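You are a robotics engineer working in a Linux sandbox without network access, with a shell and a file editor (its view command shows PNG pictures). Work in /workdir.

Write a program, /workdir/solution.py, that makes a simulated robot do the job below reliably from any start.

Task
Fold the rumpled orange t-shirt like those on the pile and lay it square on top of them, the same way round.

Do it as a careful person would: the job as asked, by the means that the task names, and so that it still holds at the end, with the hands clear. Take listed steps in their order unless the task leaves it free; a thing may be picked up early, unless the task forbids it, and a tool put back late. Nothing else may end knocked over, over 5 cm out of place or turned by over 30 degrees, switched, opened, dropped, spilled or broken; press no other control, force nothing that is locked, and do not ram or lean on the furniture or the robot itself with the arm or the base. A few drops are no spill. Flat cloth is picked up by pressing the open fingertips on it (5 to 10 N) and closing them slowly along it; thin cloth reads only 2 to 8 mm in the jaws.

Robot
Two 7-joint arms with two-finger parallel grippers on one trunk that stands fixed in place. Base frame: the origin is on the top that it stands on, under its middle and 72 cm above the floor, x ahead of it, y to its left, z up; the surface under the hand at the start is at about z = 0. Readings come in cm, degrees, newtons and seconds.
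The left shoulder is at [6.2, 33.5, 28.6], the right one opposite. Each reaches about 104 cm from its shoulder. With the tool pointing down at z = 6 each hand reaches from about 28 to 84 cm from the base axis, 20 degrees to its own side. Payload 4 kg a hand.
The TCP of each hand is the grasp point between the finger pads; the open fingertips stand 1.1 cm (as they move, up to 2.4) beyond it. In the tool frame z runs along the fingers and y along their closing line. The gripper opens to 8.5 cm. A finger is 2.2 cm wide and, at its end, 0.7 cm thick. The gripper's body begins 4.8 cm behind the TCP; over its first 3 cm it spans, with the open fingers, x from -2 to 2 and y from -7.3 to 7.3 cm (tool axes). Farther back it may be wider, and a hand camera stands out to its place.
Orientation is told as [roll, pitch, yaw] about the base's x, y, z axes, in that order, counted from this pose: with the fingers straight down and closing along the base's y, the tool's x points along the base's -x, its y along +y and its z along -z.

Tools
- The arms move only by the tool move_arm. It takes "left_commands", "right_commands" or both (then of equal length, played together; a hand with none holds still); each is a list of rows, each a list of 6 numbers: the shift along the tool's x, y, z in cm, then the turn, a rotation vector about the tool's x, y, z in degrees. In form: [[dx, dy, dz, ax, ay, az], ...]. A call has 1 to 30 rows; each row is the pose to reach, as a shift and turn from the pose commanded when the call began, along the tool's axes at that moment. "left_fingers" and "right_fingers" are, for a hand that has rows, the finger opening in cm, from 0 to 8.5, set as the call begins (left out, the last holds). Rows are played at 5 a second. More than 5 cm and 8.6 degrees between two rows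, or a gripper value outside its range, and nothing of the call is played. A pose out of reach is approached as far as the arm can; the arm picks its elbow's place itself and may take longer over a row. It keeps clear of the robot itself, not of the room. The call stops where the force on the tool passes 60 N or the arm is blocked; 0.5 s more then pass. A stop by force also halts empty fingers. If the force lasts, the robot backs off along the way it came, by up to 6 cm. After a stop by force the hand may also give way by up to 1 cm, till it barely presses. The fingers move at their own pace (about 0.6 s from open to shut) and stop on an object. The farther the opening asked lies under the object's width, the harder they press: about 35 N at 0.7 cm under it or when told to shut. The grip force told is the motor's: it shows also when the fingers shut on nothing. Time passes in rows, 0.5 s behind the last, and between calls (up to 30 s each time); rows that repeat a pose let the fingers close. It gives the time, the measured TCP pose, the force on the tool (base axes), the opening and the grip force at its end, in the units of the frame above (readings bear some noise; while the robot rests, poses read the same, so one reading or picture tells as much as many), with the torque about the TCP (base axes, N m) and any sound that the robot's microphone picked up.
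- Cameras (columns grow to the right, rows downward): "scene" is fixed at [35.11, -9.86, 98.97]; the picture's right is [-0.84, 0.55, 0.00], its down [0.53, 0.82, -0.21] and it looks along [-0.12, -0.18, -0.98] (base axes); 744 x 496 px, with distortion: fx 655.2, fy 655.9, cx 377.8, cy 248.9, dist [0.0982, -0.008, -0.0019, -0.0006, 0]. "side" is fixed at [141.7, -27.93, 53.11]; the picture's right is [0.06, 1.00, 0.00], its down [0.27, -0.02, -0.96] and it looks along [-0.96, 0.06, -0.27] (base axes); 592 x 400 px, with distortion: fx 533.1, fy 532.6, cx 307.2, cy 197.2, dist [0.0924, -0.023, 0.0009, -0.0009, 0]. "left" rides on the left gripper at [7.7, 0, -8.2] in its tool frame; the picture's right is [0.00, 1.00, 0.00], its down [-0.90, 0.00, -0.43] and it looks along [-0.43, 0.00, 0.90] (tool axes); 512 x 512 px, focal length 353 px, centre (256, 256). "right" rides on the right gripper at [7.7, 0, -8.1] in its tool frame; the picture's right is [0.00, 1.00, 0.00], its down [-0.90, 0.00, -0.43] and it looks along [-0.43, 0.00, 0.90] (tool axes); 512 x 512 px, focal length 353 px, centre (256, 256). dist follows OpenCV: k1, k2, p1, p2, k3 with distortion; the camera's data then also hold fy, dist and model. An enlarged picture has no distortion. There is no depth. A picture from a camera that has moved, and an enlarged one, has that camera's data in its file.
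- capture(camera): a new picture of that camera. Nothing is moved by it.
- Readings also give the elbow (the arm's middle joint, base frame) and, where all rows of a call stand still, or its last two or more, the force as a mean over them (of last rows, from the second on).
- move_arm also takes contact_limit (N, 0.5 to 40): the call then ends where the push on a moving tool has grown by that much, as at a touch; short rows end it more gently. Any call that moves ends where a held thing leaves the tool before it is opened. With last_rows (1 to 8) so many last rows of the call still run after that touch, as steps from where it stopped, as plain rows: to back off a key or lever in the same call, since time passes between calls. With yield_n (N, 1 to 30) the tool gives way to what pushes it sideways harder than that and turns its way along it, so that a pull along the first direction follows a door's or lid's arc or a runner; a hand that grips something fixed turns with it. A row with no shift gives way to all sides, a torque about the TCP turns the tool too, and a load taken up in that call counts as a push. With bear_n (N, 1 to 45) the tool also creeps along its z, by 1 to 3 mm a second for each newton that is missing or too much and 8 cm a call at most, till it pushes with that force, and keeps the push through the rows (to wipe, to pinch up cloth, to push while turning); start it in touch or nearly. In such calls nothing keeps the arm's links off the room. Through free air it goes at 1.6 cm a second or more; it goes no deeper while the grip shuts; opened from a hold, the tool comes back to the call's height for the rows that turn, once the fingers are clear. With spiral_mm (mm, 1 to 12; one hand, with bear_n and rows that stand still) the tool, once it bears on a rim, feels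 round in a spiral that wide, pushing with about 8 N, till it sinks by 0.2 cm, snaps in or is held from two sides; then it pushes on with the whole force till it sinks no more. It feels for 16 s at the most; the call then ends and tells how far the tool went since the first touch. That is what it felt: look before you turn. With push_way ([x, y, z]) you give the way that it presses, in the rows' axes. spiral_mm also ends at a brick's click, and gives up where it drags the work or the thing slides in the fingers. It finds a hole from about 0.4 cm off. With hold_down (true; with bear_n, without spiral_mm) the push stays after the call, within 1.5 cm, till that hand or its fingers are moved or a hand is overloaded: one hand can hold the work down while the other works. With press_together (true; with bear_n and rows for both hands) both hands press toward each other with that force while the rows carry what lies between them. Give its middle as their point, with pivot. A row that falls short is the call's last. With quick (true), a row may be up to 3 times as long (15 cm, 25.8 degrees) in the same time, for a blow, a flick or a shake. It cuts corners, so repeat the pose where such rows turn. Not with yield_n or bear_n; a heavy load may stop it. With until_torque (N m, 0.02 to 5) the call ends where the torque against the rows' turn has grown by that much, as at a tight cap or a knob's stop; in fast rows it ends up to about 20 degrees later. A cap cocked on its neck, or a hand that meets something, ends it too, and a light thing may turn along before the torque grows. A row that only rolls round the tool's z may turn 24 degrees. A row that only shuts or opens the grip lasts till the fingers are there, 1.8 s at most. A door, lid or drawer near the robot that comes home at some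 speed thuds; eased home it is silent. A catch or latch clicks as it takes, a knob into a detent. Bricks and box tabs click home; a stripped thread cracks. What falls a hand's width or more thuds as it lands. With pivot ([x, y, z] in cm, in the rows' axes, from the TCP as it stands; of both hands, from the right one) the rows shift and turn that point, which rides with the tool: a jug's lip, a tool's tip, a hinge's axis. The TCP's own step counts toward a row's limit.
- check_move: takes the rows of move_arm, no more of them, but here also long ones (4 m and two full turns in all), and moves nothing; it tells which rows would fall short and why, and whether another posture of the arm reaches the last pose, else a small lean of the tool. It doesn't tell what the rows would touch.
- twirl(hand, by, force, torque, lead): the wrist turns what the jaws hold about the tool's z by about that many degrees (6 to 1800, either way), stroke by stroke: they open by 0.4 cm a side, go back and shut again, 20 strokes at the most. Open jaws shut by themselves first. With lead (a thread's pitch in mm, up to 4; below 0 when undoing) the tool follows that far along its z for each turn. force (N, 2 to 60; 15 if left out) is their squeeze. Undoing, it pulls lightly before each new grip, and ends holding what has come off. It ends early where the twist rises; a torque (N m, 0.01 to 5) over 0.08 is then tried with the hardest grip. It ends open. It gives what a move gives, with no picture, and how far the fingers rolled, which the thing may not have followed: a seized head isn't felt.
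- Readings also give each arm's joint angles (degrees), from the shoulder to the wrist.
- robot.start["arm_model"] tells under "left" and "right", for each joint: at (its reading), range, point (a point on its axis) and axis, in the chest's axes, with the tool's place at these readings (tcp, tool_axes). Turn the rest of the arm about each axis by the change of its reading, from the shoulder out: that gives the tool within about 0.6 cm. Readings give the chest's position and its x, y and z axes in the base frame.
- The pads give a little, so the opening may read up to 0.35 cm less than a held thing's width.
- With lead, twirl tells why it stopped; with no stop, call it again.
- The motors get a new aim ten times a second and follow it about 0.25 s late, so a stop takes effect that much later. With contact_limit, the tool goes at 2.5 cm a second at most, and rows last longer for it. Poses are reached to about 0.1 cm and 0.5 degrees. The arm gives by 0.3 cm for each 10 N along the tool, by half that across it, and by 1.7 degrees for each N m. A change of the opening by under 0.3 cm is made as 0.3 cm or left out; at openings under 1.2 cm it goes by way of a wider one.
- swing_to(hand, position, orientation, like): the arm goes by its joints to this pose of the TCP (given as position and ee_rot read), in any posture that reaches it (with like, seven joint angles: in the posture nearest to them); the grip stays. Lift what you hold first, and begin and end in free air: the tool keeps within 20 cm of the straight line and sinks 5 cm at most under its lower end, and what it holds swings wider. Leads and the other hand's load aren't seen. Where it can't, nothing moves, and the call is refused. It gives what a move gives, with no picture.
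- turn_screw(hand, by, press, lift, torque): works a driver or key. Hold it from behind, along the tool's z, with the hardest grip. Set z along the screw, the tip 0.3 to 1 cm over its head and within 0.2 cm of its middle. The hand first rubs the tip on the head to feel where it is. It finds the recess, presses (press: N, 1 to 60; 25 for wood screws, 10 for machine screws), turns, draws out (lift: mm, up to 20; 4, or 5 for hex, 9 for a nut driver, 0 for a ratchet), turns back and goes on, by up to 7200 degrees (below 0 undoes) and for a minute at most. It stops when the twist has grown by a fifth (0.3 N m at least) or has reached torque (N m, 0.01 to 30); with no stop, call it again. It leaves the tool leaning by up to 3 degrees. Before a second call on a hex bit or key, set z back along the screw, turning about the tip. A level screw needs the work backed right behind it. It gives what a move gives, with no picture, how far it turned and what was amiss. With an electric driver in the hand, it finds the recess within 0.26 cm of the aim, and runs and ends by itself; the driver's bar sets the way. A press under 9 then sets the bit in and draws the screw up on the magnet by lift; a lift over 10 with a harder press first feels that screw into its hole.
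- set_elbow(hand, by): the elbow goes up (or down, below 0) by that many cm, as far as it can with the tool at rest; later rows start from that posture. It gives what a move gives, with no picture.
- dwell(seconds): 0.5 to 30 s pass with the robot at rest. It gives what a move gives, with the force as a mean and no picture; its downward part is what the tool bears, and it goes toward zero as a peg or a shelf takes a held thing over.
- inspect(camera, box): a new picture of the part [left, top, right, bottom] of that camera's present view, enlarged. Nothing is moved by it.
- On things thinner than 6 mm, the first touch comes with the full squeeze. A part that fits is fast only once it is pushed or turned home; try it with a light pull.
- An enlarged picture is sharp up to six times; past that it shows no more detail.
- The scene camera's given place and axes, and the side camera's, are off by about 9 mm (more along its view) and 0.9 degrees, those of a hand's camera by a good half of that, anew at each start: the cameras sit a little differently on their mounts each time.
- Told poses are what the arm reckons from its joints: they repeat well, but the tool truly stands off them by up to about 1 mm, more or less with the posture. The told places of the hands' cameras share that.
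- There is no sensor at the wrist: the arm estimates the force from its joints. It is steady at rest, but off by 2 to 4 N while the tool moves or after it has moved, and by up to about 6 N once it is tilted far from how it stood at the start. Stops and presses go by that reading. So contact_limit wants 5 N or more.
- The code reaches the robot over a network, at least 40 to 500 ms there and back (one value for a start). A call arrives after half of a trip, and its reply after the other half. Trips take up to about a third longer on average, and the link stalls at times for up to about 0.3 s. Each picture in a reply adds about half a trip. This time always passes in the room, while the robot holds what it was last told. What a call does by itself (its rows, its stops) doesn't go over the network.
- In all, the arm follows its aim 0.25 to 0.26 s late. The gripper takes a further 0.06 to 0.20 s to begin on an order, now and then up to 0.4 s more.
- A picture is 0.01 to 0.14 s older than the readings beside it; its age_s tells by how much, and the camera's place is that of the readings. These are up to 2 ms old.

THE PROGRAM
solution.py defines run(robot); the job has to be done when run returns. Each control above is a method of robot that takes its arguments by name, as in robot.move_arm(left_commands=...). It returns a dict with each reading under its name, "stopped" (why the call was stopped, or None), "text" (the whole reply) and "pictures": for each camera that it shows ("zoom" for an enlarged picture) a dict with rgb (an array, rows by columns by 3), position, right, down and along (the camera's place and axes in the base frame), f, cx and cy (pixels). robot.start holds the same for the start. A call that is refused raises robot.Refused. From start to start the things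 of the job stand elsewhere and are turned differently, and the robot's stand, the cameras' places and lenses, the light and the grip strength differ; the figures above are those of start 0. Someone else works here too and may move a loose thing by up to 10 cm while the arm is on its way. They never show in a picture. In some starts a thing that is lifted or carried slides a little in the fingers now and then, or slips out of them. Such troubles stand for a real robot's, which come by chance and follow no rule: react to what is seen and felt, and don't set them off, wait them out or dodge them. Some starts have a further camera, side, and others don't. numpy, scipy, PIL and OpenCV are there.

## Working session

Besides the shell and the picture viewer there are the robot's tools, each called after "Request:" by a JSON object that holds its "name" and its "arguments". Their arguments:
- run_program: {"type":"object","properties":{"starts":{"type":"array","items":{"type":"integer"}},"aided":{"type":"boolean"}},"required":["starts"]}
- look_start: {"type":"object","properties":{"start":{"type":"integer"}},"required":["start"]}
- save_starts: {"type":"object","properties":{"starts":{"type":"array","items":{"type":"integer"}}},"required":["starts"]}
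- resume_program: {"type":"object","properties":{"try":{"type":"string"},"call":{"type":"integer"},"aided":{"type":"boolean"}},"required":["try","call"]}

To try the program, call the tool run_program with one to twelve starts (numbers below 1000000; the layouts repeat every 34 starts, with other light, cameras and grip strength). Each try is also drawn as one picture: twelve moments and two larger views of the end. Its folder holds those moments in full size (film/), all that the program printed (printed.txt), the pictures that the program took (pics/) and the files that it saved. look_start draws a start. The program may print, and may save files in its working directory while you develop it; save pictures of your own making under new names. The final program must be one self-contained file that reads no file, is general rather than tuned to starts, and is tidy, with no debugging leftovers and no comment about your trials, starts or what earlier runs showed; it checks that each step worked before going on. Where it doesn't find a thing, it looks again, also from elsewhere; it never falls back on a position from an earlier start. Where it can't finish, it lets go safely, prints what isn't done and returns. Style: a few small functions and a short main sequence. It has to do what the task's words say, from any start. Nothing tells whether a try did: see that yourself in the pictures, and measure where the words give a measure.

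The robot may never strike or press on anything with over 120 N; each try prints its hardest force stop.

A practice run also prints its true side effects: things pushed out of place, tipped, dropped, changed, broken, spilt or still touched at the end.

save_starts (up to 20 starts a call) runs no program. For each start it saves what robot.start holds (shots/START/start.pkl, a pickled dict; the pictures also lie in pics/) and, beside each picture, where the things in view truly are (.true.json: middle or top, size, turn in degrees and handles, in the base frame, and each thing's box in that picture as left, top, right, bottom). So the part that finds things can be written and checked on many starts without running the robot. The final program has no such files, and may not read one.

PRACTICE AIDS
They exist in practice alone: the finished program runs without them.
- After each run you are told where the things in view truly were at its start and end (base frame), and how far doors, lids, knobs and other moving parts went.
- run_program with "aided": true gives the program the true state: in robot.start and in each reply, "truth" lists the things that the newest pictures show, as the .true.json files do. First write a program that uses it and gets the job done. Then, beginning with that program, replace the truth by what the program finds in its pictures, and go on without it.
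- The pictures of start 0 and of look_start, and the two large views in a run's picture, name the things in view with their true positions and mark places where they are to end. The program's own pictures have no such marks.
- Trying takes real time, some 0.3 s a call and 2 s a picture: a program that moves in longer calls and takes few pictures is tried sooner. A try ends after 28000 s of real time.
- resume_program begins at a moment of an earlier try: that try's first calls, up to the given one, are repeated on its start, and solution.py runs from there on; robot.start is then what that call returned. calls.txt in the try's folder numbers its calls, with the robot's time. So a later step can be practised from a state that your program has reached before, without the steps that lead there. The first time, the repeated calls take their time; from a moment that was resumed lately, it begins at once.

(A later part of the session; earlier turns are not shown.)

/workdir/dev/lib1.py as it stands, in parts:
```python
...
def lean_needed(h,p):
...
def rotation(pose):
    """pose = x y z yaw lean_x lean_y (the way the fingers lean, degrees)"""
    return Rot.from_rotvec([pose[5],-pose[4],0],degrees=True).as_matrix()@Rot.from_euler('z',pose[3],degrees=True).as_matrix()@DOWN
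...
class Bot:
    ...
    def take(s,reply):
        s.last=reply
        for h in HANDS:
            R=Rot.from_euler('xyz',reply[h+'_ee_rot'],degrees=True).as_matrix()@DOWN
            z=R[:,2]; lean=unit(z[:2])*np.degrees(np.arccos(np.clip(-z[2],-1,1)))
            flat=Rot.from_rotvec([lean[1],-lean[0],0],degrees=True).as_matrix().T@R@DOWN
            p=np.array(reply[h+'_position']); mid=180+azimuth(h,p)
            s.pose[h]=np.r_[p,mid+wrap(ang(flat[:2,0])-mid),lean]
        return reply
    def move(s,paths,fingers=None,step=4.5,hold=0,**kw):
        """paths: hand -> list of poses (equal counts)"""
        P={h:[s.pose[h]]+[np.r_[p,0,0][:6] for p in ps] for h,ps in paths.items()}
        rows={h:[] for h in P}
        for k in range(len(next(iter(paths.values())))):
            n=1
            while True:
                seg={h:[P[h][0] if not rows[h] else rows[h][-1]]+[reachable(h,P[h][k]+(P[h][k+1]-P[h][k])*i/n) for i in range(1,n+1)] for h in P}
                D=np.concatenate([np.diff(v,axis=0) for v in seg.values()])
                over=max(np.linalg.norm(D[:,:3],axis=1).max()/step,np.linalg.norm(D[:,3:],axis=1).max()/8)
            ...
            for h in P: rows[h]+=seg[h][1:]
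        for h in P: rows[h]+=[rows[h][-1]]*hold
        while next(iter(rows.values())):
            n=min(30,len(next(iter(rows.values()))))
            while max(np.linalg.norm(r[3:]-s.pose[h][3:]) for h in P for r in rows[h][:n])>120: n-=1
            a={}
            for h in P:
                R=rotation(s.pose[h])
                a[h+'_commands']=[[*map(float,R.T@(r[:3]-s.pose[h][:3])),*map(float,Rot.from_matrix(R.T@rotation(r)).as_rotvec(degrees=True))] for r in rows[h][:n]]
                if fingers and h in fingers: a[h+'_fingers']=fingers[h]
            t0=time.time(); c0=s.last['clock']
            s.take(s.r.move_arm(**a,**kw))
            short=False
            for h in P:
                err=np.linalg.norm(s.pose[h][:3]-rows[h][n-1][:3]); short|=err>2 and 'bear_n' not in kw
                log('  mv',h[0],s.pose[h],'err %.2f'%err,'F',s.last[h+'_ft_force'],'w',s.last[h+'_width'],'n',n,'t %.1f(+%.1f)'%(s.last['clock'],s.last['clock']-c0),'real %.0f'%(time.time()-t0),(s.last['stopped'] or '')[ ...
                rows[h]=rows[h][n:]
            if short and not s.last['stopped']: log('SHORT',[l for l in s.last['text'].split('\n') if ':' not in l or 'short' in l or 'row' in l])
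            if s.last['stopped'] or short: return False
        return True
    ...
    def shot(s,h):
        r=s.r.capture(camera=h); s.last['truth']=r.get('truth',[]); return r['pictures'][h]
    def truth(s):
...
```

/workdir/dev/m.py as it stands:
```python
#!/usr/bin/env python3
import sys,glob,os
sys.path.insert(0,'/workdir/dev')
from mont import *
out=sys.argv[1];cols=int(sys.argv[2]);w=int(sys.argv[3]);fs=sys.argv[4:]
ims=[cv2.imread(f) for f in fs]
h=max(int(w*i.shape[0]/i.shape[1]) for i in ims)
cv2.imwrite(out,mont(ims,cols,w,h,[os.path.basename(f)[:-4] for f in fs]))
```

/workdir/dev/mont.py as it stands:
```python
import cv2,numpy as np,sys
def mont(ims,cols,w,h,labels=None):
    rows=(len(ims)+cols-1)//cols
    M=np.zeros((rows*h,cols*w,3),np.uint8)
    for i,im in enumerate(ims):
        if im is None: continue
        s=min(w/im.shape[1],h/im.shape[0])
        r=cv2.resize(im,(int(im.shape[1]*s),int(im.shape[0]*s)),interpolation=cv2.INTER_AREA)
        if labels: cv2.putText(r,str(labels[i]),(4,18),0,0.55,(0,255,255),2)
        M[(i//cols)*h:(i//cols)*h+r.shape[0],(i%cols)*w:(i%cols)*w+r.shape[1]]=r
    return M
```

```bash
cd /workdir && cat shots/0/pics/*scene.true.json | head -c 1500; echo; cat > /tmp/a.py <<'E'
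import pickle,json,glob,numpy as np,sys
for s in range(34):
    P=None;H=None
    for f in glob.glob(f'shots/{s}/pics/*.true.json'):
        d=json.load(open(f)); d=d if isinstance(d,list) else d.get('things',d)
        for t in d:
            if t['name'].startswith('folded'): P=t
            if t['name']=='orange t-shirt': H=t
    c=lambda t:None if t is None else [v for k,v in t.items() if k in('middle','centre','center','top','position','at','turn','yaw','middle_cm')]
    print(s,c(P),c(H))
st=pickle.load(open('shots/0/start.pkl','rb'))
print(st['arm_model']['left']['range'])
print(P)
E
python3 /tmp/a.py
```

```text
{"time_s": 0.0, "things": [{"name": "orange t-shirt", "centre": [26.2, -14.8, 3.3], "corners": [[32.0, -6.4, 3.7], [17.9, -4.6, 1.2], [16.8, -22.9, 0.2], [35.4, -21.8, 0.9]], "top_z": 9.2, "own_corners": [[27.3, -9.8, 3.5], [28.9, -11.7, 0.1], [26.7, -18.8, 0.1], [20.3, -4.3, 1.1]], "lies_open": 0.17, "neck": [20.0, -16.1, 0.2], "box": [330, 241, 494, 391]}, {"name": "folded orange t-shirt", "centre": [37.0, 32.3, 3.1], "size": [21.5, 24.4, 2.1], "yaw": 91.0, "tilt": 0, "foot_top_z": [2.1, 4.1]}]}
0 [[37.0, 32.3, 3.1], 91.0] [[26.2, -14.8, 3.3]]
1 None [[20.8, -14.1, 3.3]]
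2 None [[28.6, -15.0, 3.3]]
3 [[36.2, 31.8, 1.0], 89.0] [[26.9, -13.9, 3.3]]
4 None [[26.3, -16.2, 3.3]]
5 None [[29.7, -14.0, 3.3]]
6 None [[31.0, -18.9, 3.3]]
7 None [[24.7, -7.2, 3.3]]
8 None [[15.9, -7.8, 3.3]]
9 [[37.0, 22.3, 3.1], 91.0] [[29.5, -25.1, 3.3]]
10 None [[30.7, -16.3, 3.3]]
11 None [[23.9, -21.0, 3.3]]
12 None [[23.0, -14.9, 3.3]]
13 None [[36.6, -16.1, 3.3]]
14 [[37.0, 32.3, 3.1], 91.0] [[32.8, -14.6, 3.3]]
15 None [[21.1, -7.9, 3.3]]
16 None [[28.4, -14.8, 3.3]]
17 [[36.2, 21.8, 1.0], 89.0] [[32.3, -20.2, 3.3]]
18 [[36.2, 21.8, 1.0], 89.0] [[30.1, -27.4, 3.3]]
19 None [[25.2, -13.7, 3.3]]
20 [[31.2, 16.8, 1.0], 89.0] [[25.2, -29.5, 3.3]]
21 None [[27.3, -7.4, 3.3]]
22 [[36.2, 31.8, 1.0], 89.0] [[34.7, -13.7, 3.3]]
23 None [[29.9, -9.7, 3.3]]
24 None [[32.6, -7.2, 3.3]]
25 None [[26.1, -16.7, 3.3]]
26 [[31.2, 16.8, 1.0], 89.0] [[23.3, -29.5, 3.3]]
27 [[36.2, 21.8, 1.0], 89.0] [[37.1, -19.3, 3.3]]
28 [[31.2, 16.8, 1.0], 89.0] [[27.2, -22.8, 3.3]]
29 None [[21.3, -13.7, 3.3]]
30 None [[29.0, -7.7, 3.3]]
31 None [[28.9, -15.8, 3.3]]
32 None [[31.2, -20.0, 3.3]]
33 None [[28.6, -6.8, 3.3]]
[[-175.0, 175.0], [-126.0, 126.0], [-175.0, 175.0], [2.0, 145.0], [-175.0, 175.0], [-117.0, 117.0], [-175.0, 175.0]]
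None
```

```bash
cd /workdir/dev && cat > /tmp/a.py <<'E'
import sys; sys.path.insert(0,'/workdir/dev')
from lib1 import *
rs=[10,13,16,19,22,25,30,40,50,60,65,70,75,80,85]
print('   ',*['%4d'%r for r in rs])
for z in (2,6,10,14,18,22,26,30,35,40,45,50,55,60):
    print('%3d'%z,*['%4d'%lean_needed('right',[6+r,-33,z]) for r in rs])
E
python3 /tmp/a.py; cat ../runs/007_start5/calls.txt | cut -c1-150; grep -h "w 0\.[0-9]* n 4" ../runs/007_start*/log.txt | cut -c1-130 | tail -40
```

```text
      10   13   16   19   22   25   30   40   50   60   65   70   75   80   85
  2  -34  -28  -21  -15   -9   -4    0    0    0    0    0    0    9   19   29
  6  -34  -27  -20  -14   -8   -2    0    0    0    0    0    1   10   19   29
 10  -32  -24  -17  -11   -5    0    0    0    0    0    0    2   11   20   29
 14  -27  -19  -12   -6    0    0    0    0    0    0    0    3   12   21   31
 18  -19  -11   -4    0    0    0    0    0    0    0    0    5   14   23   32
 22   -5    0    0    0    0    0    0    0    0    0    0    8   16   25   34
 26   -3    0    0    0    0    0    0    0    0    0    2   10   19   28   37
 30   -3    0    0    0    0    0    0    0    0    0    5   14   22   31   39
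 35   -3    0    0    0    0    0    0    0    0    1   10   18   26   35   43
 40   -3    0    0    0    0    0    0    0    0    7   16   23   31   39   47
 45   -3    0    0    0    0    0    0    0    1   14   22   29   36   44   52
 50   14   10    7    4    3    2    1    3    8   21   28   35   42   49   57
 55   25   21   17   14   13   11   10   11   15   29   35   41   48   55   63
 60   33   29   26   24   22   20   19   19   25   36   42   48   54   61   70
1 7.4 s swing_to
2 15.7 s swing_to
3 17.3 s move_arm
4 17.3 s capture
5 17.4 s capture
6 20.6 s move_arm
7 24.4 s move_arm
8 25.7 s move_arm
9 28.2 s move_arm
10 35.0 s move_arm
11 36.5 s move_arm
12 39.2 s move_arm
13 39.3 s capture
14 42.4 s move_arm
15 43.7 s move_arm
16 45.1 s move_arm
17 49.8 s move_arm
18 52.0 s move_arm
19 54.5 s move_arm
20 54.6 s capture
21 57.6 s move_arm
22 59.5 s move_arm
23 62.3 s move_arm
24 68.8 s move_arm
25 71.9 s move_arm
26 76.2 s move_arm
27 77.1 s move_arm
28 77.2 s capture
29 80.1 s move_arm
30 81.5 s move_arm
31 82.9 s move_arm
32 87.6 s move_arm
33 90.0 s move_arm
34 93.1 s move_arm
35 93.1 s capture
  mv l [ 18.5  -7.    2.8 133.    0.1  -0.2] err 0.09 F [1.8, 2.7, 6.5] w 0.44 n 4 t 29.6(+2.1) real 38  [ 51  44 -31 110  38  35 
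  mv r [ 47.1 -28.6   2.7 273.3   0.1   0.1] err 0.09 F [-0.3, -1.3, 6.7] w 0.4 n 4 t 47.9(+2.0) real 47  [  8  38   3 112  -5  28
  mv l [ 30.7 -20.8   2.6  65.9   0.4  -0.7] err 0.17 F [-0.2, -0.2, 5.2] w 0.4 n 4 t 71.2(+6.5) real 76  [ 43  64 -47  73  48  62
  mv l [ 34.   -3.9   2.9 182.7  -0.2   0.1] err 0.08 F [-1.2, -0.2, 1.8] w 0.4 n 4 t 100.5(+6.4) real 69  [ 33  47 -29 101  33  4
  mv r [ 34.5 -25.1   3.1 182.8  -0.    0.3] err 0.08 F [-0.1, 1.2, 3.4] w 0.44 n 4 t 100.5(+6.4) real 69  [ 21  31   8 134 -18  1
  mv l [19.6 -3.4  2.7 99.7  0.3 -0.2] err 0.05 F [1.0, -2.5, 2.4] w 0.4 n 4 t 27.1(+1.8) real 30  [ 50  40 -27 117  37  30 -24]
  mv r [ 21.  -31.7   3.2 256.4 -23.8  -2.1] err 0.08 F [0.5, -0.2, -0.3] w 0.0 n 4 t 77.4(+1.5) real 12  [ 12  35  10 139 -10  30
  mv l [ 25.5   3.8   2.7 118.7   0.1  -0.3] err 0.09 F [0.2, 0.3, 7.7] w 0.48 n 4 t 97.4(+6.3) real 68  [ 35  38 -28 124  42  26 
  mv l [ 24.1  17.2   2.8 190.1  -4.    3.5] err 0.11 F [1.5, -0.8, 4.7] w 0.33 n 4 t 123.9(+2.0) real 26  [ 34  31  -8 139  15  1
  mv r [ 43.2  15.2   3.8 190.2   0.2   0.3] err 0.04 F [0.3, -1.4, 5.3] w 0.44 n 4 t 123.9(+2.0) real 26  [ 59  55  14  69 -14  5
  mv l [29.1 -4.8  2.4 84.2  0.   0. ] err 0.06 F [0.1, -1.7, -0.7] w 0.48 n 4 t 30.1(+3.1) real 43  [ 41  44 -24 106  30  35  10]
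  mv r [ 23.2 -21.5  30.5 215.    8.5  15.8] err 0.04 F [-0.2, -1.1, 0.6] w 0.0 n 4 t 43.2(+2.0) real 22  [ 41 -26  14 127  -4  63
  mv l [ 18.8 -17.9   3.3  62.4  -0.3  -0.2] err 0.19 F [-2.0, -2.0, 4.1] w 0.36 n 4 t 59.1(+2.1) real 30  [ 55  53 -34  88  36  4
  mv l [47.6 -6.8 24.4 89.8  4.9 -7.9] err 0.10 F [-1.0, -1.1, -0.5] w 0.0 n 4 t 80.9(+2.1) real 3  [ 15  42 -53  72  35  71  22]
  mv r [ 51.5 -17.9  21.4 221.5  -0.1  -0.1] err 0.05 F [-1.0, 0.3, -0.2] w 0.0 n 4 t 80.9(+2.1) real 3  [ 38  29  31  88 -16  66 
  mv l [ 17.3 -21.6   2.6 132.1   0.3   0.1] err 0.12 F [1.7, 0.6, 3.9] w 0.36 n 4 t 27.1(+1.8) real 29  [ 58  58 -38  80  40  55 
  mv r [ 36.  -46.4  36.1 178.4   9.7   3.9] err 0.12 F [13.2, -23.7, 1.5] w 0.0 n 4 t 38.4(+1.8) real 21  [ 56 -18  68 101  11  7
  mv l [ 23.9 -24.8  20.8 161.6   4.8  -7.7] err 0.06 F [0.1, -0.8, 0.8] w 0.0 n 4 t 55.0(+1.8) real 3  [ 53  45 -42  69  35  68 -
  mv l [ 52.7 -17.5   3.   99.9   0.   -0.1] err 0.10 F [-0.8, -0.6, 3.9] w 0.41 n 4 t 82.2(+1.9) real 25  [ 41  69 -19  40  19  7
  mv r [ 26.4 -15.8   2.5 280.2  -0.8  -0.3] err 0.15 F [1.2, 0.7, 3.2] w 0.15 n 4 t 82.2(+1.9) real 25  [ 38  31  -1 138   3  10 
  mv l [ 25.9  -3.6   2.4 116.3   0.1   0.2] err 0.08 F [0.2, 0.2, 0.0] w 0.38 n 4 t 28.2(+2.5) real 35  [ 44  42 -24 111  32  32 
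  mv l [ 33.3  11.8  14.1 116.3  -0.1  -0. ] err 0.10 F [0.8, 0.4, 0.6] w 0.38 n 4 t 36.5(+1.5) real 18  [  9  23 -36 118  19  44 
  mv r [ 29.6 -35.9   2.8 252.6  -6.2   0.8] err 0.06 F [-0.5, -1.9, 1.4] w 0.35 n 4 t 45.1(+1.4) real 12  [  0  31  10 139 -17  1
  mv l [ 23.3 -12.5   2.6  54.6   0.2  -0.3] err 0.16 F [1.0, -0.4, 7.4] w 0.35 n 4 t 62.3(+2.8) real 29  [ 43  53 -42  97  46  48
  mv l [ 30.3   2.1   2.7 174.5  -0.1  -0.2] err 0.16 F [-0.1, 1.5, 6.8] w 0.35 n 4 t 82.9(+1.4) real 11  [ 32  41 -26 116  34  30
  mv r [ 24.8 -31.8   2.8 174.6 -15.6  -0.9] err 0.15 F [0.9, -0.1, 3.6] w 0.35 n 4 t 82.9(+1.4) real 11  [ 13  33  13 139 -17  24
  mv l [ 25.2 -15.5   2.9 118.3  -0.2  -0. ] err 0.06 F [0.5, -1.6, 0.2] w 0.46 n 4 t 30.2(+2.2) real 31  [ 49  52 -33  89  35  48
  mv r [ 47.7 -34.1   2.9 105.3   0.1   0.5] err 0.03 F [-1.2, -1.4, 4.8] w 0.61 n 4 t 49.6(+2.9) real 32  [  3  38   8 112 -11  2
  mv l [ 35.1 -22.9   2.6 156.5   0.1  -0.5] err 0.09 F [0.0, -3.1, 4.8] w 0.42 n 4 t 73.1(+6.5) real 144  [ 50  62 -27  62  27  6
  mv l [ 32.4 -13.3   2.8  86.9   0.1  -0.2] err 0.16 F [-0.7, 0.3, 6.3] w 0.23 n 4 t 99.0(+2.5) real 19  [ 37  56 -40  86  42  53
  mv r [ 23.9 -32.7   3.3 266.9 -18.1  -0.7] err 0.08 F [-0.6, 0.7, 1.9] w 0.0 n 4 t 99.0(+2.5) real 19  [ -6  33  -9 138  11  26 
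```

```bash
cd /workdir && for s in $(seq 0 33); do [ -f shots/$s/pics/000_side.png ] && echo -n "$s "; done; echo; ls shots/5/pics; python3 dev/m.py dev/v.png 6 300 $(for s in $(seq 0 33); do ls shots/$s/pics/*right.png; done)
```

```text
0 1 2 3 4 5 6 7 8 9 10 11 12 13 14 15 16 17 18 19 20 21 22 23 24 25 26 27 28 29 30 31 32 33 
000_left.json
000_left.png
000_left.true.json
000_right.json
000_right.png
000_right.true.json
000_scene.json
000_scene.png
000_scene.true.json
000_side.json
000_side.png
000_side.true.json
```

View /workdir/dev/v.png

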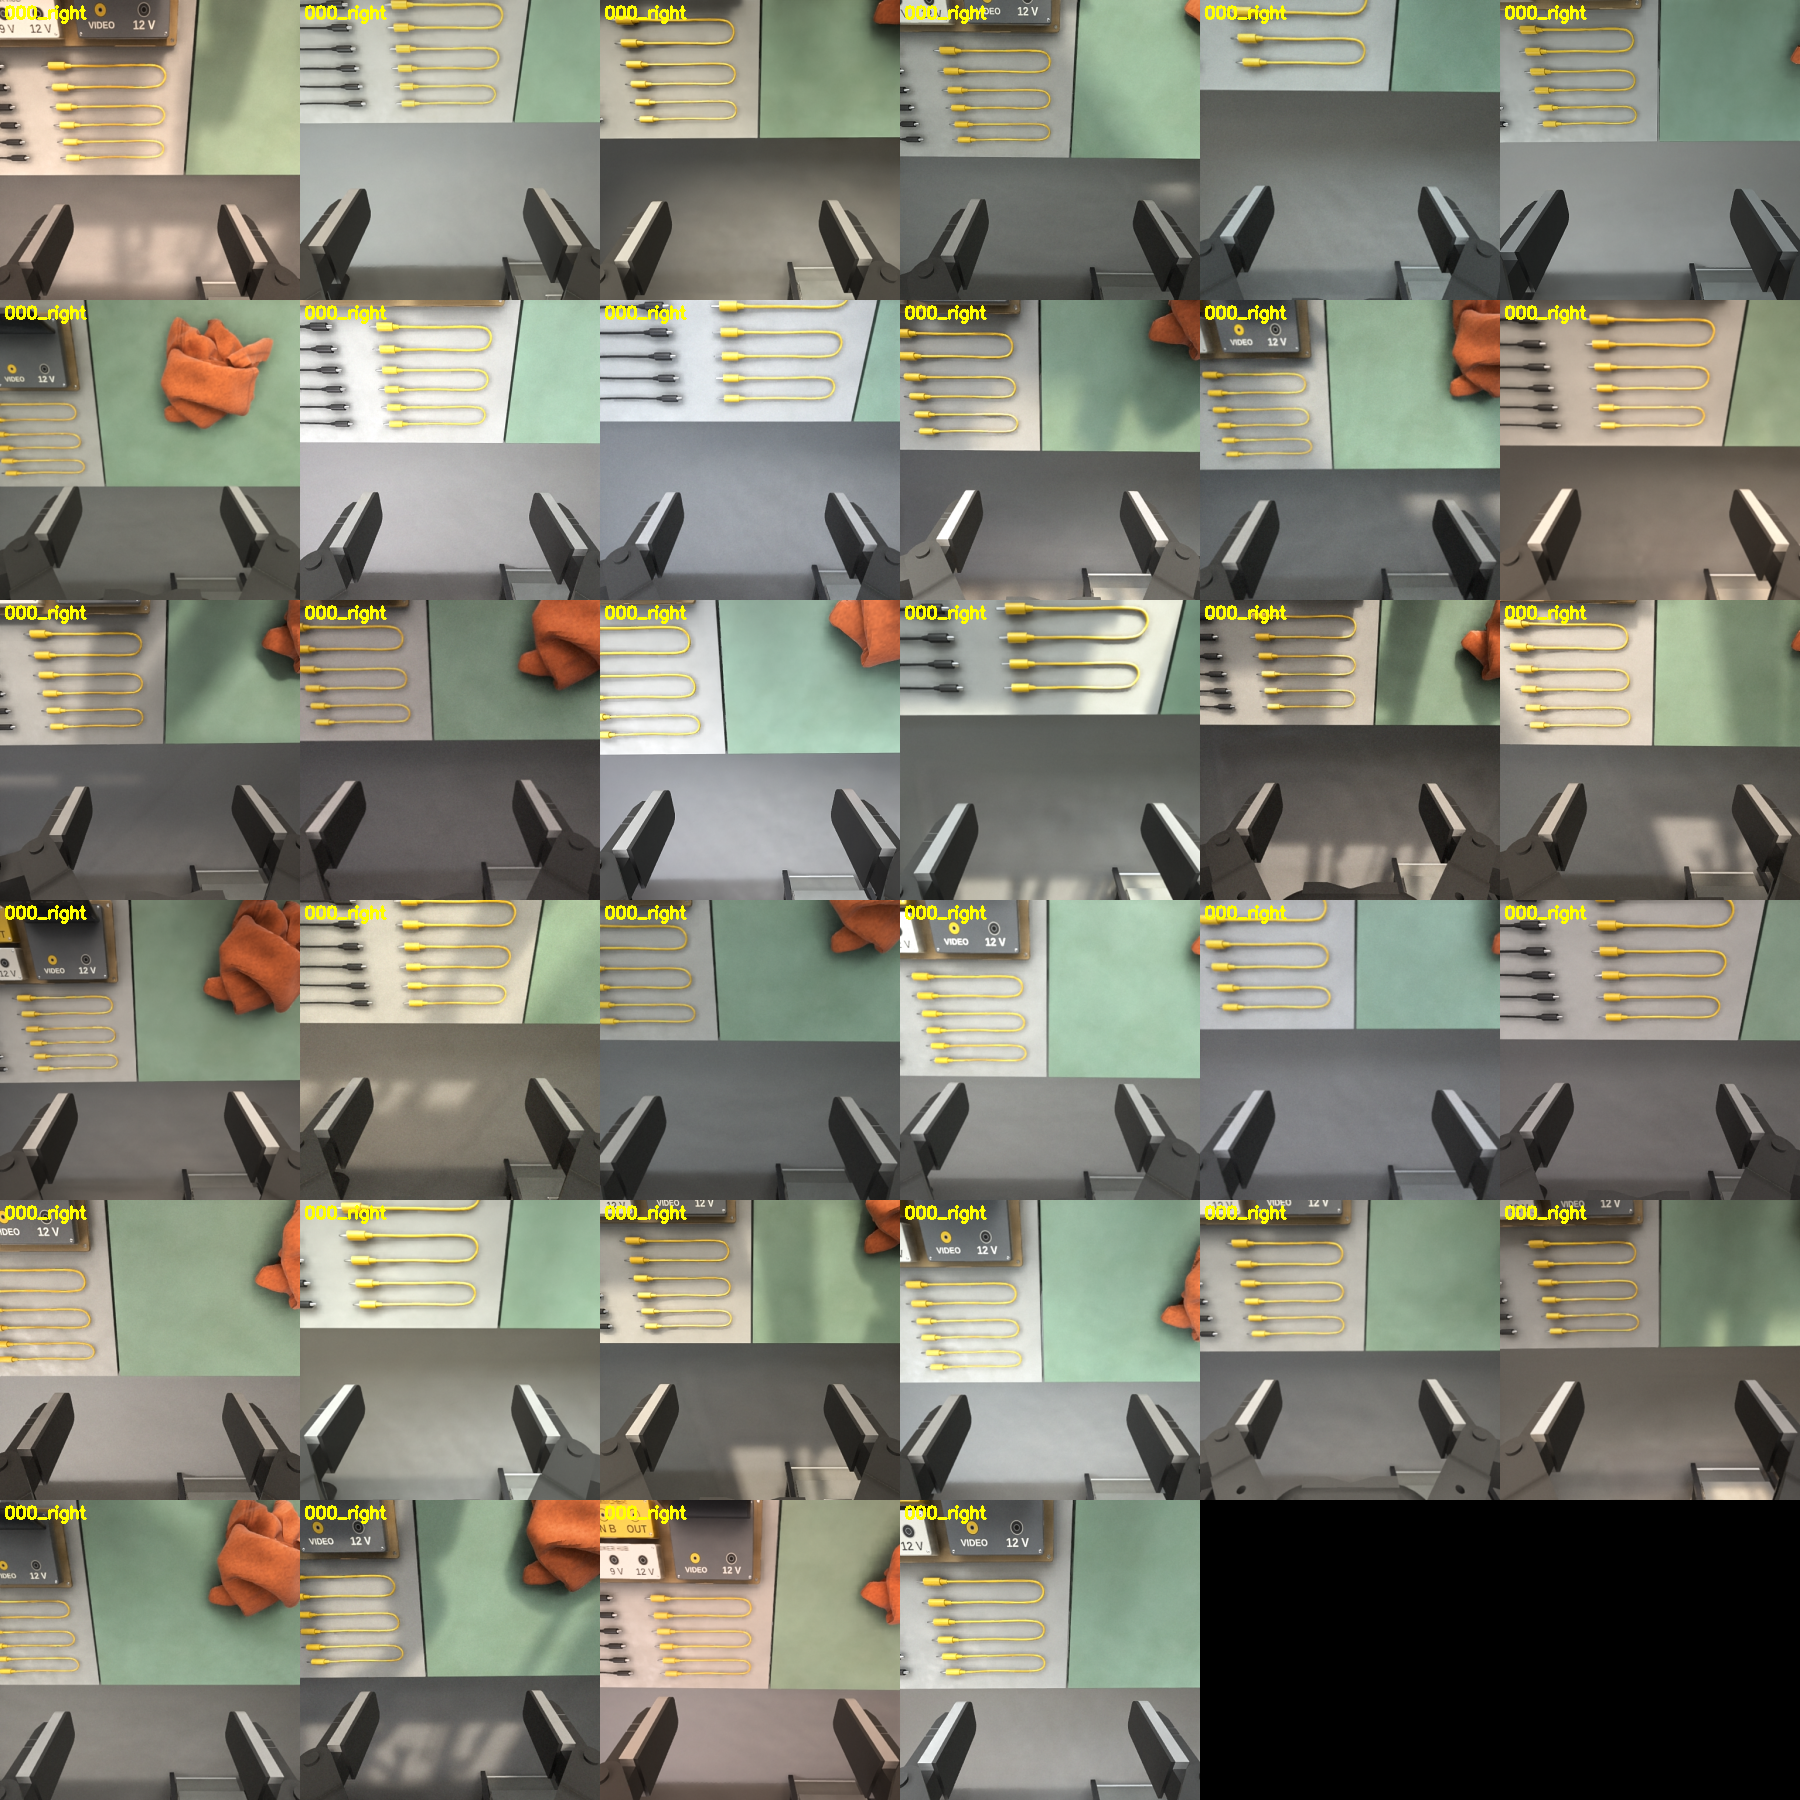

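View /workdir/runs/007_start5/film.png

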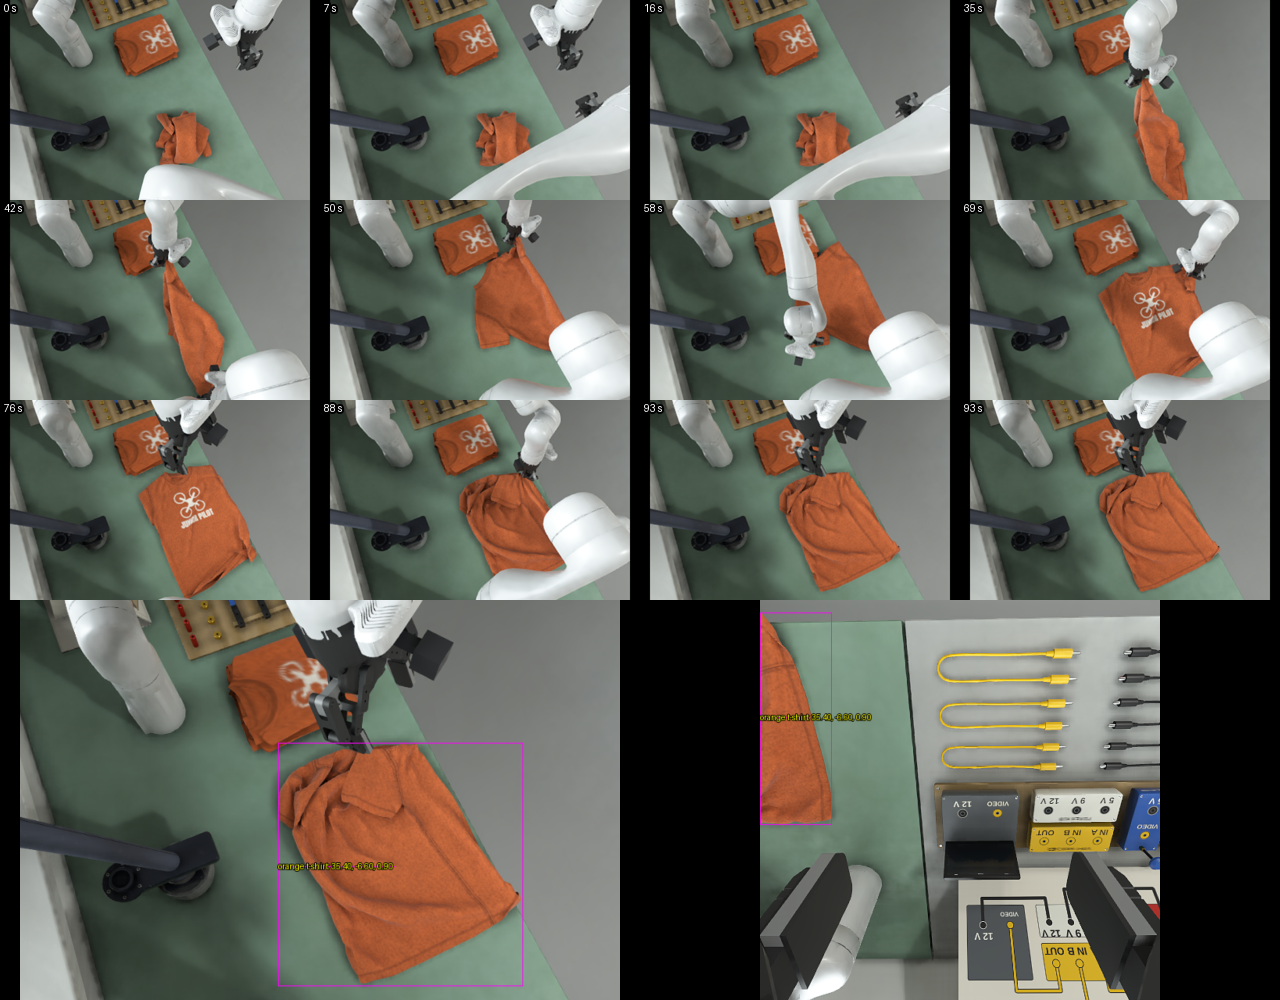

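```bash
cd /workdir && cat > dev/lib2.py <<'E'
import numpy as np, cv2, time, pickle, os
from scipy.spatial.transform import Rotation as Rot
HANDS=('left','right')
BASE={'left':np.array([6.,33.]),'right':np.array([6.,-33.])}
DOWN=np.diag([-1.,1,-1])
LOG=open('log.txt','a',buffering=1)
def log(*a): print(*a,file=LOG)
np.set_printoptions(precision=1,suppress=True,linewidth=160)
norm=np.linalg.norm
class Trouble(Exception): pass
def unit(v): v=np.asarray(v,float); return v/max(norm(v),1e-9)
def ang(v): return np.degrees(np.arctan2(v[1],v[0]))
def dirv(a): return np.array([np.cos(np.radians(a)),np.sin(np.radians(a))])
def perp(v): return np.array([-v[1],v[0]])
def wrap(a,period=360): return (a+period/2)%period-period/2
def azimuth(h,p): return ang(np.asarray(p[:2])-BASE[h])
def up(z): return np.array([0,0,z,0,0,0])
def rotation(pose):
    """pose = x y z yaw lean_x lean_y (the way the fingers lean, degrees)"""
    return Rot.from_rotvec([pose[5],-pose[4],0],degrees=True).as_matrix()@Rot.from_euler('z',pose[3],degrees=True).as_matrix()@DOWN
def reachable(h,pose,way=None):
    pose=np.r_[pose,0,0][:6].astype(float)
    out=dirv(azimuth(h,pose))
    more=np.arange(-70,70,.25)
    leans=pose[4:]+more[:,None]*(out if way is None else way)
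    t=np.radians(norm(leans,axis=1))+1e-9
    tool=np.c_[leans*(np.sin(t)/np.degrees(t))[:,None],-np.cos(t)]
    wrist=pose[:3]-31*tool-np.r_[BASE[h],28.6]
    r,d=norm(wrist[:,:2],axis=1),norm(wrist,axis=1)
    rise=np.arctan2(wrist[:,2],r)-np.arccos(np.clip((d*d+31.4**2-42.1**2)/(2*d*31.4),-1,1))
    fore=np.c_[wrist[:,:2]*(np.cos(rise)/r)[:,None],np.sin(rise)]
    bend=np.degrees(np.arccos(np.clip((fore*tool).sum(1),-1,1)))
    bad=np.maximum(0,d-70)+np.maximum(0,26.5-d)+np.maximum(0,bend-108)+np.maximum(0,12-wrist[:,:2]@out)
    pose[4:]=leans[np.argmin(30*bad+np.abs(more))]
    return pose
def yaw_for(h,p,closing,near=None):
    mid=180+azimuth(h,p) if near is None else near
    return mid+wrap(closing-90-mid,180)
class Bot:
    def __init__(s,robot):
        s.r=robot; s.pose={}; s.truths=[]
        s.take(robot.start if 'left_position' in robot.start else robot.dwell(seconds=.5))
    def take(s,reply):
        s.last=reply
        for h in HANDS:
            R=Rot.from_euler('xyz',reply[h+'_ee_rot'],degrees=True).as_matrix()@DOWN
            z=R[:,2]; lean=unit(z[:2])*np.degrees(np.arccos(np.clip(-z[2],-1,1)))
            flat=Rot.from_rotvec([lean[1],-lean[0],0],degrees=True).as_matrix().T@R@DOWN
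            p=np.array(reply[h+'_position']); mid=180+azimuth(h,p)
            s.pose[h]=np.r_[p,mid+wrap(ang(flat[:2,0])-mid),lean]
        return reply
    def move(s,paths,fingers=None,step=4.5,hold=0,**kw):
        """paths: hand -> list of poses (equal counts)"""
        P={h:[s.pose[h]]+[np.r_[p,0,0][:6] for p in ps] for h,ps in paths.items()}
        rows={h:[] for h in P}
        for k in range(len(next(iter(paths.values())))):
            n=1
            while True:
                seg={h:[P[h][0] if not rows[h] else rows[h][-1]]+[reachable(h,P[h][k]+(P[h][k+1]-P[h][k])*i/n) for i in range(1,n+1)] for h in P}
                D=np.concatenate([np.diff(v,axis=0) for v in seg.values()])
                over=max(norm(D[:,:3],axis=1).max()/step,norm(D[:,3:],axis=1).max()/8)
                if over<=1 or n>90: break
                n=max(n+1,int(n*min(over,1.3)))
            for h in P: rows[h]+=seg[h][1:]
        for h in P: rows[h]+=[rows[h][-1]]*hold
        while next(iter(rows.values())):
            n=min(30,len(next(iter(rows.values()))))
            while max(norm(r[3:]-s.pose[h][3:]) for h in P for r in rows[h][:n])>150: n-=1
            a={}
            for h in P:
                R=rotation(s.pose[h])
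                a[h+'_commands']=[[*map(float,R.T@(r[:3]-s.pose[h][:3])),*map(float,Rot.from_matrix(R.T@rotation(r)).as_rotvec(degrees=True))] for r in rows[h][:n]]
                if fingers and h in fingers: a[h+'_fingers']=fingers[h]
            t0=time.time(); c0=s.last['clock']
            s.take(s.r.move_arm(**a,**kw))
            short=False
            for h in P:
                err=norm(s.pose[h][:3]-rows[h][n-1][:3]); short|=err>2 and 'bear_n' not in kw
                log('  mv',h[0],s.pose[h],'err %.2f'%err,'F',s.last[h+'_ft_force'],'w',s.last[h+'_width'],'n',n,'t %.1f(+%.1f)'%(s.last['clock'],s.last['clock']-c0),'real %.0f'%(time.time()-t0),(s.last['stopped'] or '')[:70],np.array(s.last[h+'_joint angles']).astype(int))
                rows[h]=rows[h][n:]
            if s.last['stopped'] or short:
                log('SHORT',s.last['stopped'],[l for l in s.last['text'].split('\n') if ':' not in l or 'short' in l or 'row' in l])
                raise Trouble('move')
    def home(s):
        for h,sg in(('right',-1),('left',1)):
            try: s.take(s.r.swing_to(hand=h,position=[45,25*sg,35],orientation=[0,0,180],like=[10,13,0,88,0,80,-12]))
            except s.r.Refused as e: log('refused',e)
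            log('home',h,s.pose[h],s.last[h+'_joint angles'],s.last['clock'])
    def shot(s,h):
        r=s.r.capture(camera=h); s.truths=r.get('truth',[]); return r['pictures'][h]
    def snap(s,name,*cams):
        for c in cams: cv2.imwrite(f'{name}_{c}.png',s.shot(c)['rgb'][...,::-1])
    def side(s,name,y=-10,z=15,half=110):
        p=s.r.start['pictures'].get('side') if 'pictures' in s.r.start else None
        r=s.r.inspect(camera='side',box=[150,100,450,330]); cv2.imwrite(f'{name}_side.png',r['pictures']['zoom']['rgb'][...,::-1])
    def truth(s):
        for t in s.truths:
            if t['name']=='orange t-shirt': return t
def look_pose(h,xy,height=60):
    a=azimuth(h,xy); d=dirv(a)
    return np.r_[np.asarray(xy)-3.4*d,height-10.7,180+a,25.5*d]
def park(h): return [30,62 if h=='left' else -64,42,180+(50 if h=='left' else -52),0,0]
PX=0.2; X0,Y0,NX,NY=-5,-65,400,600
def to_px(p): p=np.asarray(p,float); return np.stack([(p[...,1]-Y0)/PX,(p[...,0]-X0)/PX],-1)
def to_cm(q): q=np.asarray(q,float); return np.stack([q[...,1]*PX+X0,q[...,0]*PX+Y0],-1)
def project(pic,P):
    d=P-pic['position']; w=np.maximum(d@pic['along'],1e-3)
    return pic['cx']+pic['f']*(d@pic['right'])/w,pic['cy']+pic['f']*(d@pic['down'])/w
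def ortho(pic,z=0.4):
    g=to_cm(np.stack(np.meshgrid(np.arange(NY),np.arange(NX)),-1))
    u,v=project(pic,np.dstack([g,np.full(g.shape[:2],z)]))
    return cv2.remap(pic['rgb'],u.astype('f4')-.5,v.astype('f4')-.5,cv2.INTER_LINEAR)
def orange(img):
    r,g,b=np.moveaxis(cv2.GaussianBlur(img,(0,0),.8).astype(float),2,0)
    return ((r>1.3*g+6)&(r>1.5*b)&(g>b*.9)).astype('u1')
def blobs(mask,least=60):
    cs,_=cv2.findContours(cv2.morphologyEx(mask,cv2.MORPH_OPEN,np.ones((3,3))),cv2.RETR_EXTERNAL,cv2.CHAIN_APPROX_NONE)
    return [to_cm(c[:,0]) for c in cs if cv2.contourArea(c)*PX*PX>least]
def fill(outline):
    m=np.zeros((NX,NY),'u1'); cv2.fillPoly(m,[np.round(to_px(outline)).astype('i4')],1); return m
def save(b,pic,name,marks=()):
    im=ortho(pic)[...,::-1].copy(); t=b.truth()
    if t:
        for k,c in enumerate(t['own_corners']+[t['neck']]): cv2.putText(im,'HHSSN'[k]+str(k),tuple(to_px(c[:2]).astype(int)),0,.45,(255,255,0),1); cv2.circle(im,tuple(to_px(c[:2]).astype(int)),2,(255,255,0),-1)
        log(name,t['own_corners'],t['neck'],t['lies_open'],t['top_z'])
    for m in marks: cv2.circle(im,tuple(to_px(m[:2]).astype(int)),4,(255,0,0),1)
    cv2.imwrite(name+'.png',im); pickle.dump((pic,t),open(name+'.pkl','wb'))
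def pinch(b,spots,w=4.,force=7,top=3.2,hover=12):
    """spots: hand -> (xy, closing angle)"""
    at={}
    for h,(p,c) in spots.items():
        yaw=yaw_for(h,p,c); at[h]=reachable(h,np.r_[p[:2],2,yaw],dirv(yaw))-up(2)
    b.move({h:[a+up(hover),a+up(top)] for h,a in at.items()},fingers={h:w for h in at})
    b.move({h:[b.pose[h]] for h in at},hold=3,bear_n=force)
    b.move({h:[b.pose[h]+up(z) for z in (.05,.1,.15,.18)] for h in at},fingers={h:0 for h in at})
def let_go(b,hands,w=5,rise=10):
    b.move({h:[b.pose[h]+up(z) for z in (.05,.1,.15,rise)] for h in hands},fingers={h:w for h in hands})
def view(b,name,c,h='left',H=58):
    o='right' if h=='left' else 'left'
    b.move({o:[park(o)],h:[look_pose(h,c,H)]},fingers={'left':8.5,'right':8.5})
    pic=b.shot(h); save(b,pic,name)
    return pic
def try_number(): return int(os.path.basename(os.getcwd()).split('_')[0])
E
cat > solution.py <<'E'
import sys,os
sys.path.insert(0,'/workdir/dev')
from lib2 import *
def run(robot):
    b=Bot(robot); V=try_number()%2
    log(os.getcwd(),time.time())
    if V==0:
        # near fold line: partial lift and tuck
        S,H=np.array([28.5,6.]),np.array([27.5,-30.5])
        pinch(b,{'left':(S,0),'right':(H,0)},w=3)
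        yl,yr=b.pose['left'][3],b.pose['right'][3]
        def both(dx,z): return {'left':[[S[0]+dx,S[1]+.3,z,yl]],'right':[[H[0]+dx,H[1]-.3,z,yr]]}
        b.move(both(2,8)); b.snap('a','left','right','scene')
        b.move(both(13,20)); b.snap('b','left','right','scene'); b.side('b')
        b.move(both(4,8)); b.snap('c','left','right','scene')
        b.move(both(-1,3)); b.snap('d','left','right','scene')
        let_go(b,HANDS,w=3)
    else:
        S,H=np.array([49.5,6.]),np.array([46.5,-28.5])
        pinch(b,{'left':(S,0),'right':(H,0)},w=3)
        yl,yr=b.pose['left'][3],b.pose['right'][3]
        def both(x,z): return {'left':[[x,S[1]+.3,z,yl]],'right':[[x,H[1]-.3,z,yr]]}
        b.move(both(46,10)); b.snap('a','left','right','scene'); b.side('a')
        b.move(both(20,41)); b.snap('b','left','right','scene'); b.side('b')
        b.move(both(46,8)); b.snap('c','left','right','scene'); b.side('c')
        b.move(both(52,3)); b.snap('d','left','right','scene')
        let_go(b,HANDS,w=3)
    view(b,'e',[36,-8])
    log(time.time())
E
```

```text
(no output)
```

Request:
{"name": "resume_program", "arguments": {"try": "007_start5", "call": 27, "aided": true}}

```text
start 5: the program ran to its end; ended at 102 s after 23 calls; force stops 0; side effects: none; picture: runs/008_start5/film.png
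truly, at the start (base frame, cm): orange t-shirt middle [29.7, -14.0, 3.3], its own corners (two of the hem, then the upper outer ends) [[32.2, -9.5, 3.5], [33.2, -11.8, 0.1], [29.0, -18.0, 0.1], [27.1, -2.3, 1.1]], the middle of its top edge [23.4, -13.4, 0.2], 18% lying open
truly, at the end (base frame, cm): orange t-shirt middle [39.6, -8.4, 0.1], its own corners (two of the hem, then the upper outer ends) [[24.2, -31.4, 0.2], [46.0, -30.3, 2.0], [55.7, 1.7, -10.5], [38.0, 2.8, 0.1]], the middle of its top edge [38.7, 13.0, 0.2], 68% lying open
```

Request:
{"name": "resume_program", "arguments": {"try": "007_start5", "call": 27, "aided": true}}

```text
start 5: the program ran to its end; ended at 106 s after 25 calls; force stops 0; side effects: none; picture: runs/009_start5/film.png
truly, at the start (base frame, cm): orange t-shirt middle [29.7, -14.0, 3.3], its own corners (two of the hem, then the upper outer ends) [[32.2, -9.5, 3.5], [33.2, -11.8, 0.1], [29.0, -18.0, 0.1], [27.1, -2.3, 1.1]], the middle of its top edge [23.4, -13.4, 0.2], 18% lying open
truly, at the end (base frame, cm): orange t-shirt middle [37.6, -5.8, 1.1], its own corners (two of the hem, then the upper outer ends) [[29.7, -27.3, 0.4], [45.4, -27.9, 0.2], [41.9, 7.6, 0.1], [22.0, 4.7, 0.1]], the middle of its top edge [44.1, 10.9, 0.2], 56% lying open
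```

```bash
cd /workdir; ls runs | tail -3; cat runs/008*/log.txt runs/009*/log.txt | cut -c1-170
```

```text
007_start9
008_start5
009_start5
/workdir/runs/008_start5 1798365923.2951052
  mv l [28.4  6.   3.2 90.1 -0.2 -0. ] err 0.14 F [-1.4, -1.4, 0.8] w 3.04 n 14 t 80.6(+3.5) real 5  [ 23  40 -37 123  48  31  -7]
  mv r [ 27.5 -30.6   3.1 270.1  -0.1 -25. ] err 0.15 F [0.0, -2.1, 2.4] w 2.94 n 14 t 80.6(+3.5) real 5  [ 44  36  11 141  38  22  18]
  mv l [28.4  6.   2.7 90.  -0.2 -0.1] err 0.53 F [-1.1, -1.3, 4.4] w 3.07 n 4 t 82.0(+1.4) real 8  [ 24  41 -36 123  49  30  -8]
  mv r [ 27.5 -30.6   2.8 270.    0.1 -24.9] err 0.27 F [-0.8, -0.1, 5.2] w 2.94 n 4 t 82.0(+1.4) real 8  [ 44  37  12 141  39  21  17]
  mv l [28.4  6.   2.8 89.8 -0.2  0.1] err 0.07 F [0.9, -1.5, 3.7] w 0.38 n 4 t 88.2(+6.2) real 47  [ 24  41 -36 123  49  31  -7]
  mv r [ 27.5 -30.7   2.9 270.1   0.3 -24.9] err 0.07 F [0.3, -0.6, 2.0] w 0.35 n 4 t 88.2(+6.2) real 47  [ 44  36  12 141  39  21  17]
  mv l [30.4  6.3  7.9 89.9 -0.2  0.2] err 0.10 F [1.3, -1.5, -0.4] w 0.35 n 4 t 89.8(+1.6) real 14  [ 15  36 -44 119  40  40   3]
  mv r [ 29.6 -30.9   8.  270.1  -1.5  -0.2] err 0.11 F [-0.6, -0.9, 1.4] w 0.35 n 4 t 89.8(+1.6) real 14  [-10  20 -19 140  16  22  66]
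  mv l [41.4  6.3 20.  89.7  0.2 -0.3] err 0.09 F [0.0, -1.1, -1.9] w 0.35 n 4 t 91.5(+1.7) real 13  [  2  34 -53  95  30  65  25]
  mv r [ 40.5 -30.8  19.9 269.9  -0.2   0.4] err 0.14 F [-0.3, -2.3, 0.1] w 0.35 n 4 t 91.5(+1.7) real 13  [-17  14 -25 113   7  53  78]
  mv l [32.5  6.3  8.1 89.9  0.1  0.1] err 0.10 F [0.5, -0.4, -0.4] w 0.35 n 4 t 93.4(+1.9) real 14  [ 14  37 -44 116  39  41   6]
  mv r [ 31.5 -30.9   8.  269.9   0.1  -0.5] err 0.12 F [2.2, 0.1, 0.2] w 0.35 n 4 t 93.4(+1.9) real 14  [ -9  20 -18 138  18  22  65]
  mv l [27.5  6.3  3.  89.9 -0.1 -0.3] err 0.05 F [-0.3, -0.8, 2.0] w 0.35 n 2 t 95.0(+1.6) real 10  [ 24  40 -36 125  49  29  -9]
  mv r [ 26.5 -30.8   3.1 270.3 -10.2  -1. ] err 0.14 F [1.2, -1.1, 2.6] w 0.35 n 2 t 95.0(+1.6) real 10  [ -4  32 -14 140  20  20  62]
  mv l [27.5  6.2 13.1 89.9  0.1 -0.4] err 0.08 F [0.7, -1.6, -1.1] w 2.94 n 6 t 97.6(+2.6) real 21  [ 12  29 -52 119  32  45   5]
  mv r [ 26.5 -30.8  13.  270.3 -10.   -1. ] err 0.09 F [-0.4, -1.6, 0.6] w 3.04 n 6 t 97.6(+2.6) real 21  [-16  14 -26 133   8  44  74]
  mv r [ 30.1 -64.1  42.  127.7   0.1   0.2] err 0.11 F [0.5, -1.0, -0.9] w 8.48 n 18 t 101.8(+4.2) real 5  [-45  10   9  73  -1  95   2]
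  mv l [ 34.2  -5.4  47.1 126.1  15.1 -20.3] err 0.26 F [0.7, -0.8, -1.4] w 8.51 n 18 t 101.8(+4.2) real 5  [  6   9 -57  75  12  74  -8]
e [[24.2, -31.4, 0.2], [46.0, -30.3, 2.0], [55.7, 1.7, -10.5], [38.0, 2.8, 0.1]] [38.7, 13.0, 0.2] 0.68 3.4
1798366094.1024382
/workdir/runs/009_start5 1798366140.0520747
  mv l [49.4  6.   3.1 90.1 -0.1  0.1] err 0.14 F [-1.2, -1.1, 0.6] w 3.04 n 14 t 81.2(+4.1) real 13  [  7  55 -43  91  45  52  22]
  mv r [ 46.5 -28.5   3.1 269.8   0.2  -0.1] err 0.08 F [0.1, -1.8, 2.9] w 3.04 n 14 t 81.2(+4.1) real 13  [ 11  37   7 114  -9  28  92]
  mv l [49.4  5.9  2.6 90.  -0.2  0. ] err 0.58 F [-4.1, 3.5, 8.2] w 3.07 n 4 t 82.6(+1.4) real 20  [  7  55 -43  91  45  52  22]
  mv r [ 46.5 -28.5   2.8 269.9   0.3  -0.1] err 0.28 F [0.0, 0.7, 4.6] w 3.07 n 4 t 82.6(+1.4) real 20  [ 11  38   7 114  -9  27  92]
  mv l [49.5  5.9  2.6 89.8 -0.2 -0.2] err 0.15 F [-1.6, 0.2, 6.5] w 0.35 n 4 t 88.8(+6.2) real 45  [  7  55 -43  91  45  52  23]
  mv r [ 46.6 -28.6   2.9 269.8   0.2  -0.3] err 0.11 F [-0.3, -1.0, 2.0] w 0.19 n 4 t 88.8(+6.2) real 45  [ 11  38   7 114  -9  28  92]
  mv l [45.8  6.4  9.7 89.9  0.1  0.3] err 0.40 F [1.6, -0.3, -0.5] w 0.35 n 2 t 89.9(+1.1) real 9  [  5  46 -47  95  40  56  22]
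  mv r [ 45.9 -28.8   9.9 269.8   0.2   0.2] err 0.11 F [-0.4, -1.6, 1.4] w 0.19 n 2 t 89.9(+1.1) real 9  [ 11  28   8 112  -6  38  90]
  mv l [20.2  6.4 41.  89.9 -0.2 -0.1] err 0.26 F [-0.1, -0.1, 1.2] w 0.35 n 10 t 93.7(+3.8) real 22  [-14   0 -73  87   0  92  31]
  mv r [ 20.2 -29.   41.1 269.9  -0.3   0.1] err 0.25 F [1.4, -2.5, -1.5] w 0.19 n 10 t 93.7(+3.8) real 22  [ 20 -22   2 104   0  98  72]
  mv l [46.   6.2  8.1 89.9 -0.3 -0.1] err 0.11 F [0.9, -0.6, 0.2] w 0.35 n 10 t 96.8(+3.1) real 20  [  5  48 -47  95  41  54  21]
  mv r [ 46.  -28.8   8.  269.8  -0.3   0. ] err 0.04 F [-0.4, -3.1, 0.3] w 0.19 n 10 t 96.8(+3.1) real 20  [ 12  31   8 112  -7  36  91]
  mv l [52.   6.3  3.1 89.8  0.4  0.1] err 0.10 F [-0.8, -1.9, 0.6] w 0.35 n 2 t 98.4(+1.6) real 9  [  6  56 -42  87  45  54  26]
  mv r [ 52.  -28.7   3.1 269.9   0.3  -0.1] err 0.11 F [-0.7, 0.2, 0.1] w 0.19 n 2 t 98.4(+1.6) real 9  [ 10  42   7 103  -8  34  92]
  mv l [52.   6.3 12.9 89.8  0.5  0.1] err 0.16 F [-0.3, 1.0, 0.2] w 3.04 n 6 t 101.7(+3.3) real 14  [  4  49 -48  82  39  65  30]
  mv r [ 52.  -28.7  13.1 269.9   0.4  -0. ] err 0.04 F [-1.4, -0.7, -0.8] w 3.01 n 6 t 101.7(+3.3) real 14  [11 31  9 99 -6 49 90]
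  mv r [ 30.  -64.   42.1 128.    0.    0. ] err 0.13 F [-0.8, -2.0, -0.1] w 8.51 n 18 t 105.9(+4.2) real 4  [-12  13  53  74 -11  97  12]
  mv l [ 34.   -5.2  47.4 126.   15.2 -20.5] err 0.13 F [-0.3, 0.5, -1.7] w 8.48 n 18 t 105.9(+4.2) real 4  [  4   9 -58  75  11  74  -8]
e [[29.7, -27.3, 0.4], [45.4, -27.9, 0.2], [41.9, 7.6, 0.1], [22.0, 4.7, 0.1]] [44.1, 10.9, 0.2] 0.56 4.8
1798366324.8182266
```

```bash
cd /workdir && python3 dev/m.py dev/v.png 5 380 runs/008_start5/{a,b,c,d}_left.png runs/008_start5/b_side.png runs/008_start5/{a,b,c,d}_right.png runs/008_start5/e.png runs/008_start5/{a,b,c,d}_scene.png; python3 dev/m.py dev/v2.png 5 380 runs/009_start5/{a,b,c,d}_left.png runs/009_start5/b_side.png runs/009_start5/{a,b,c,d}_right.png runs/009_start5/e.png runs/009_start5/{a,b,c,d}_scene.png runs/009_start5/a_side.png
```

```text
(no output)
```

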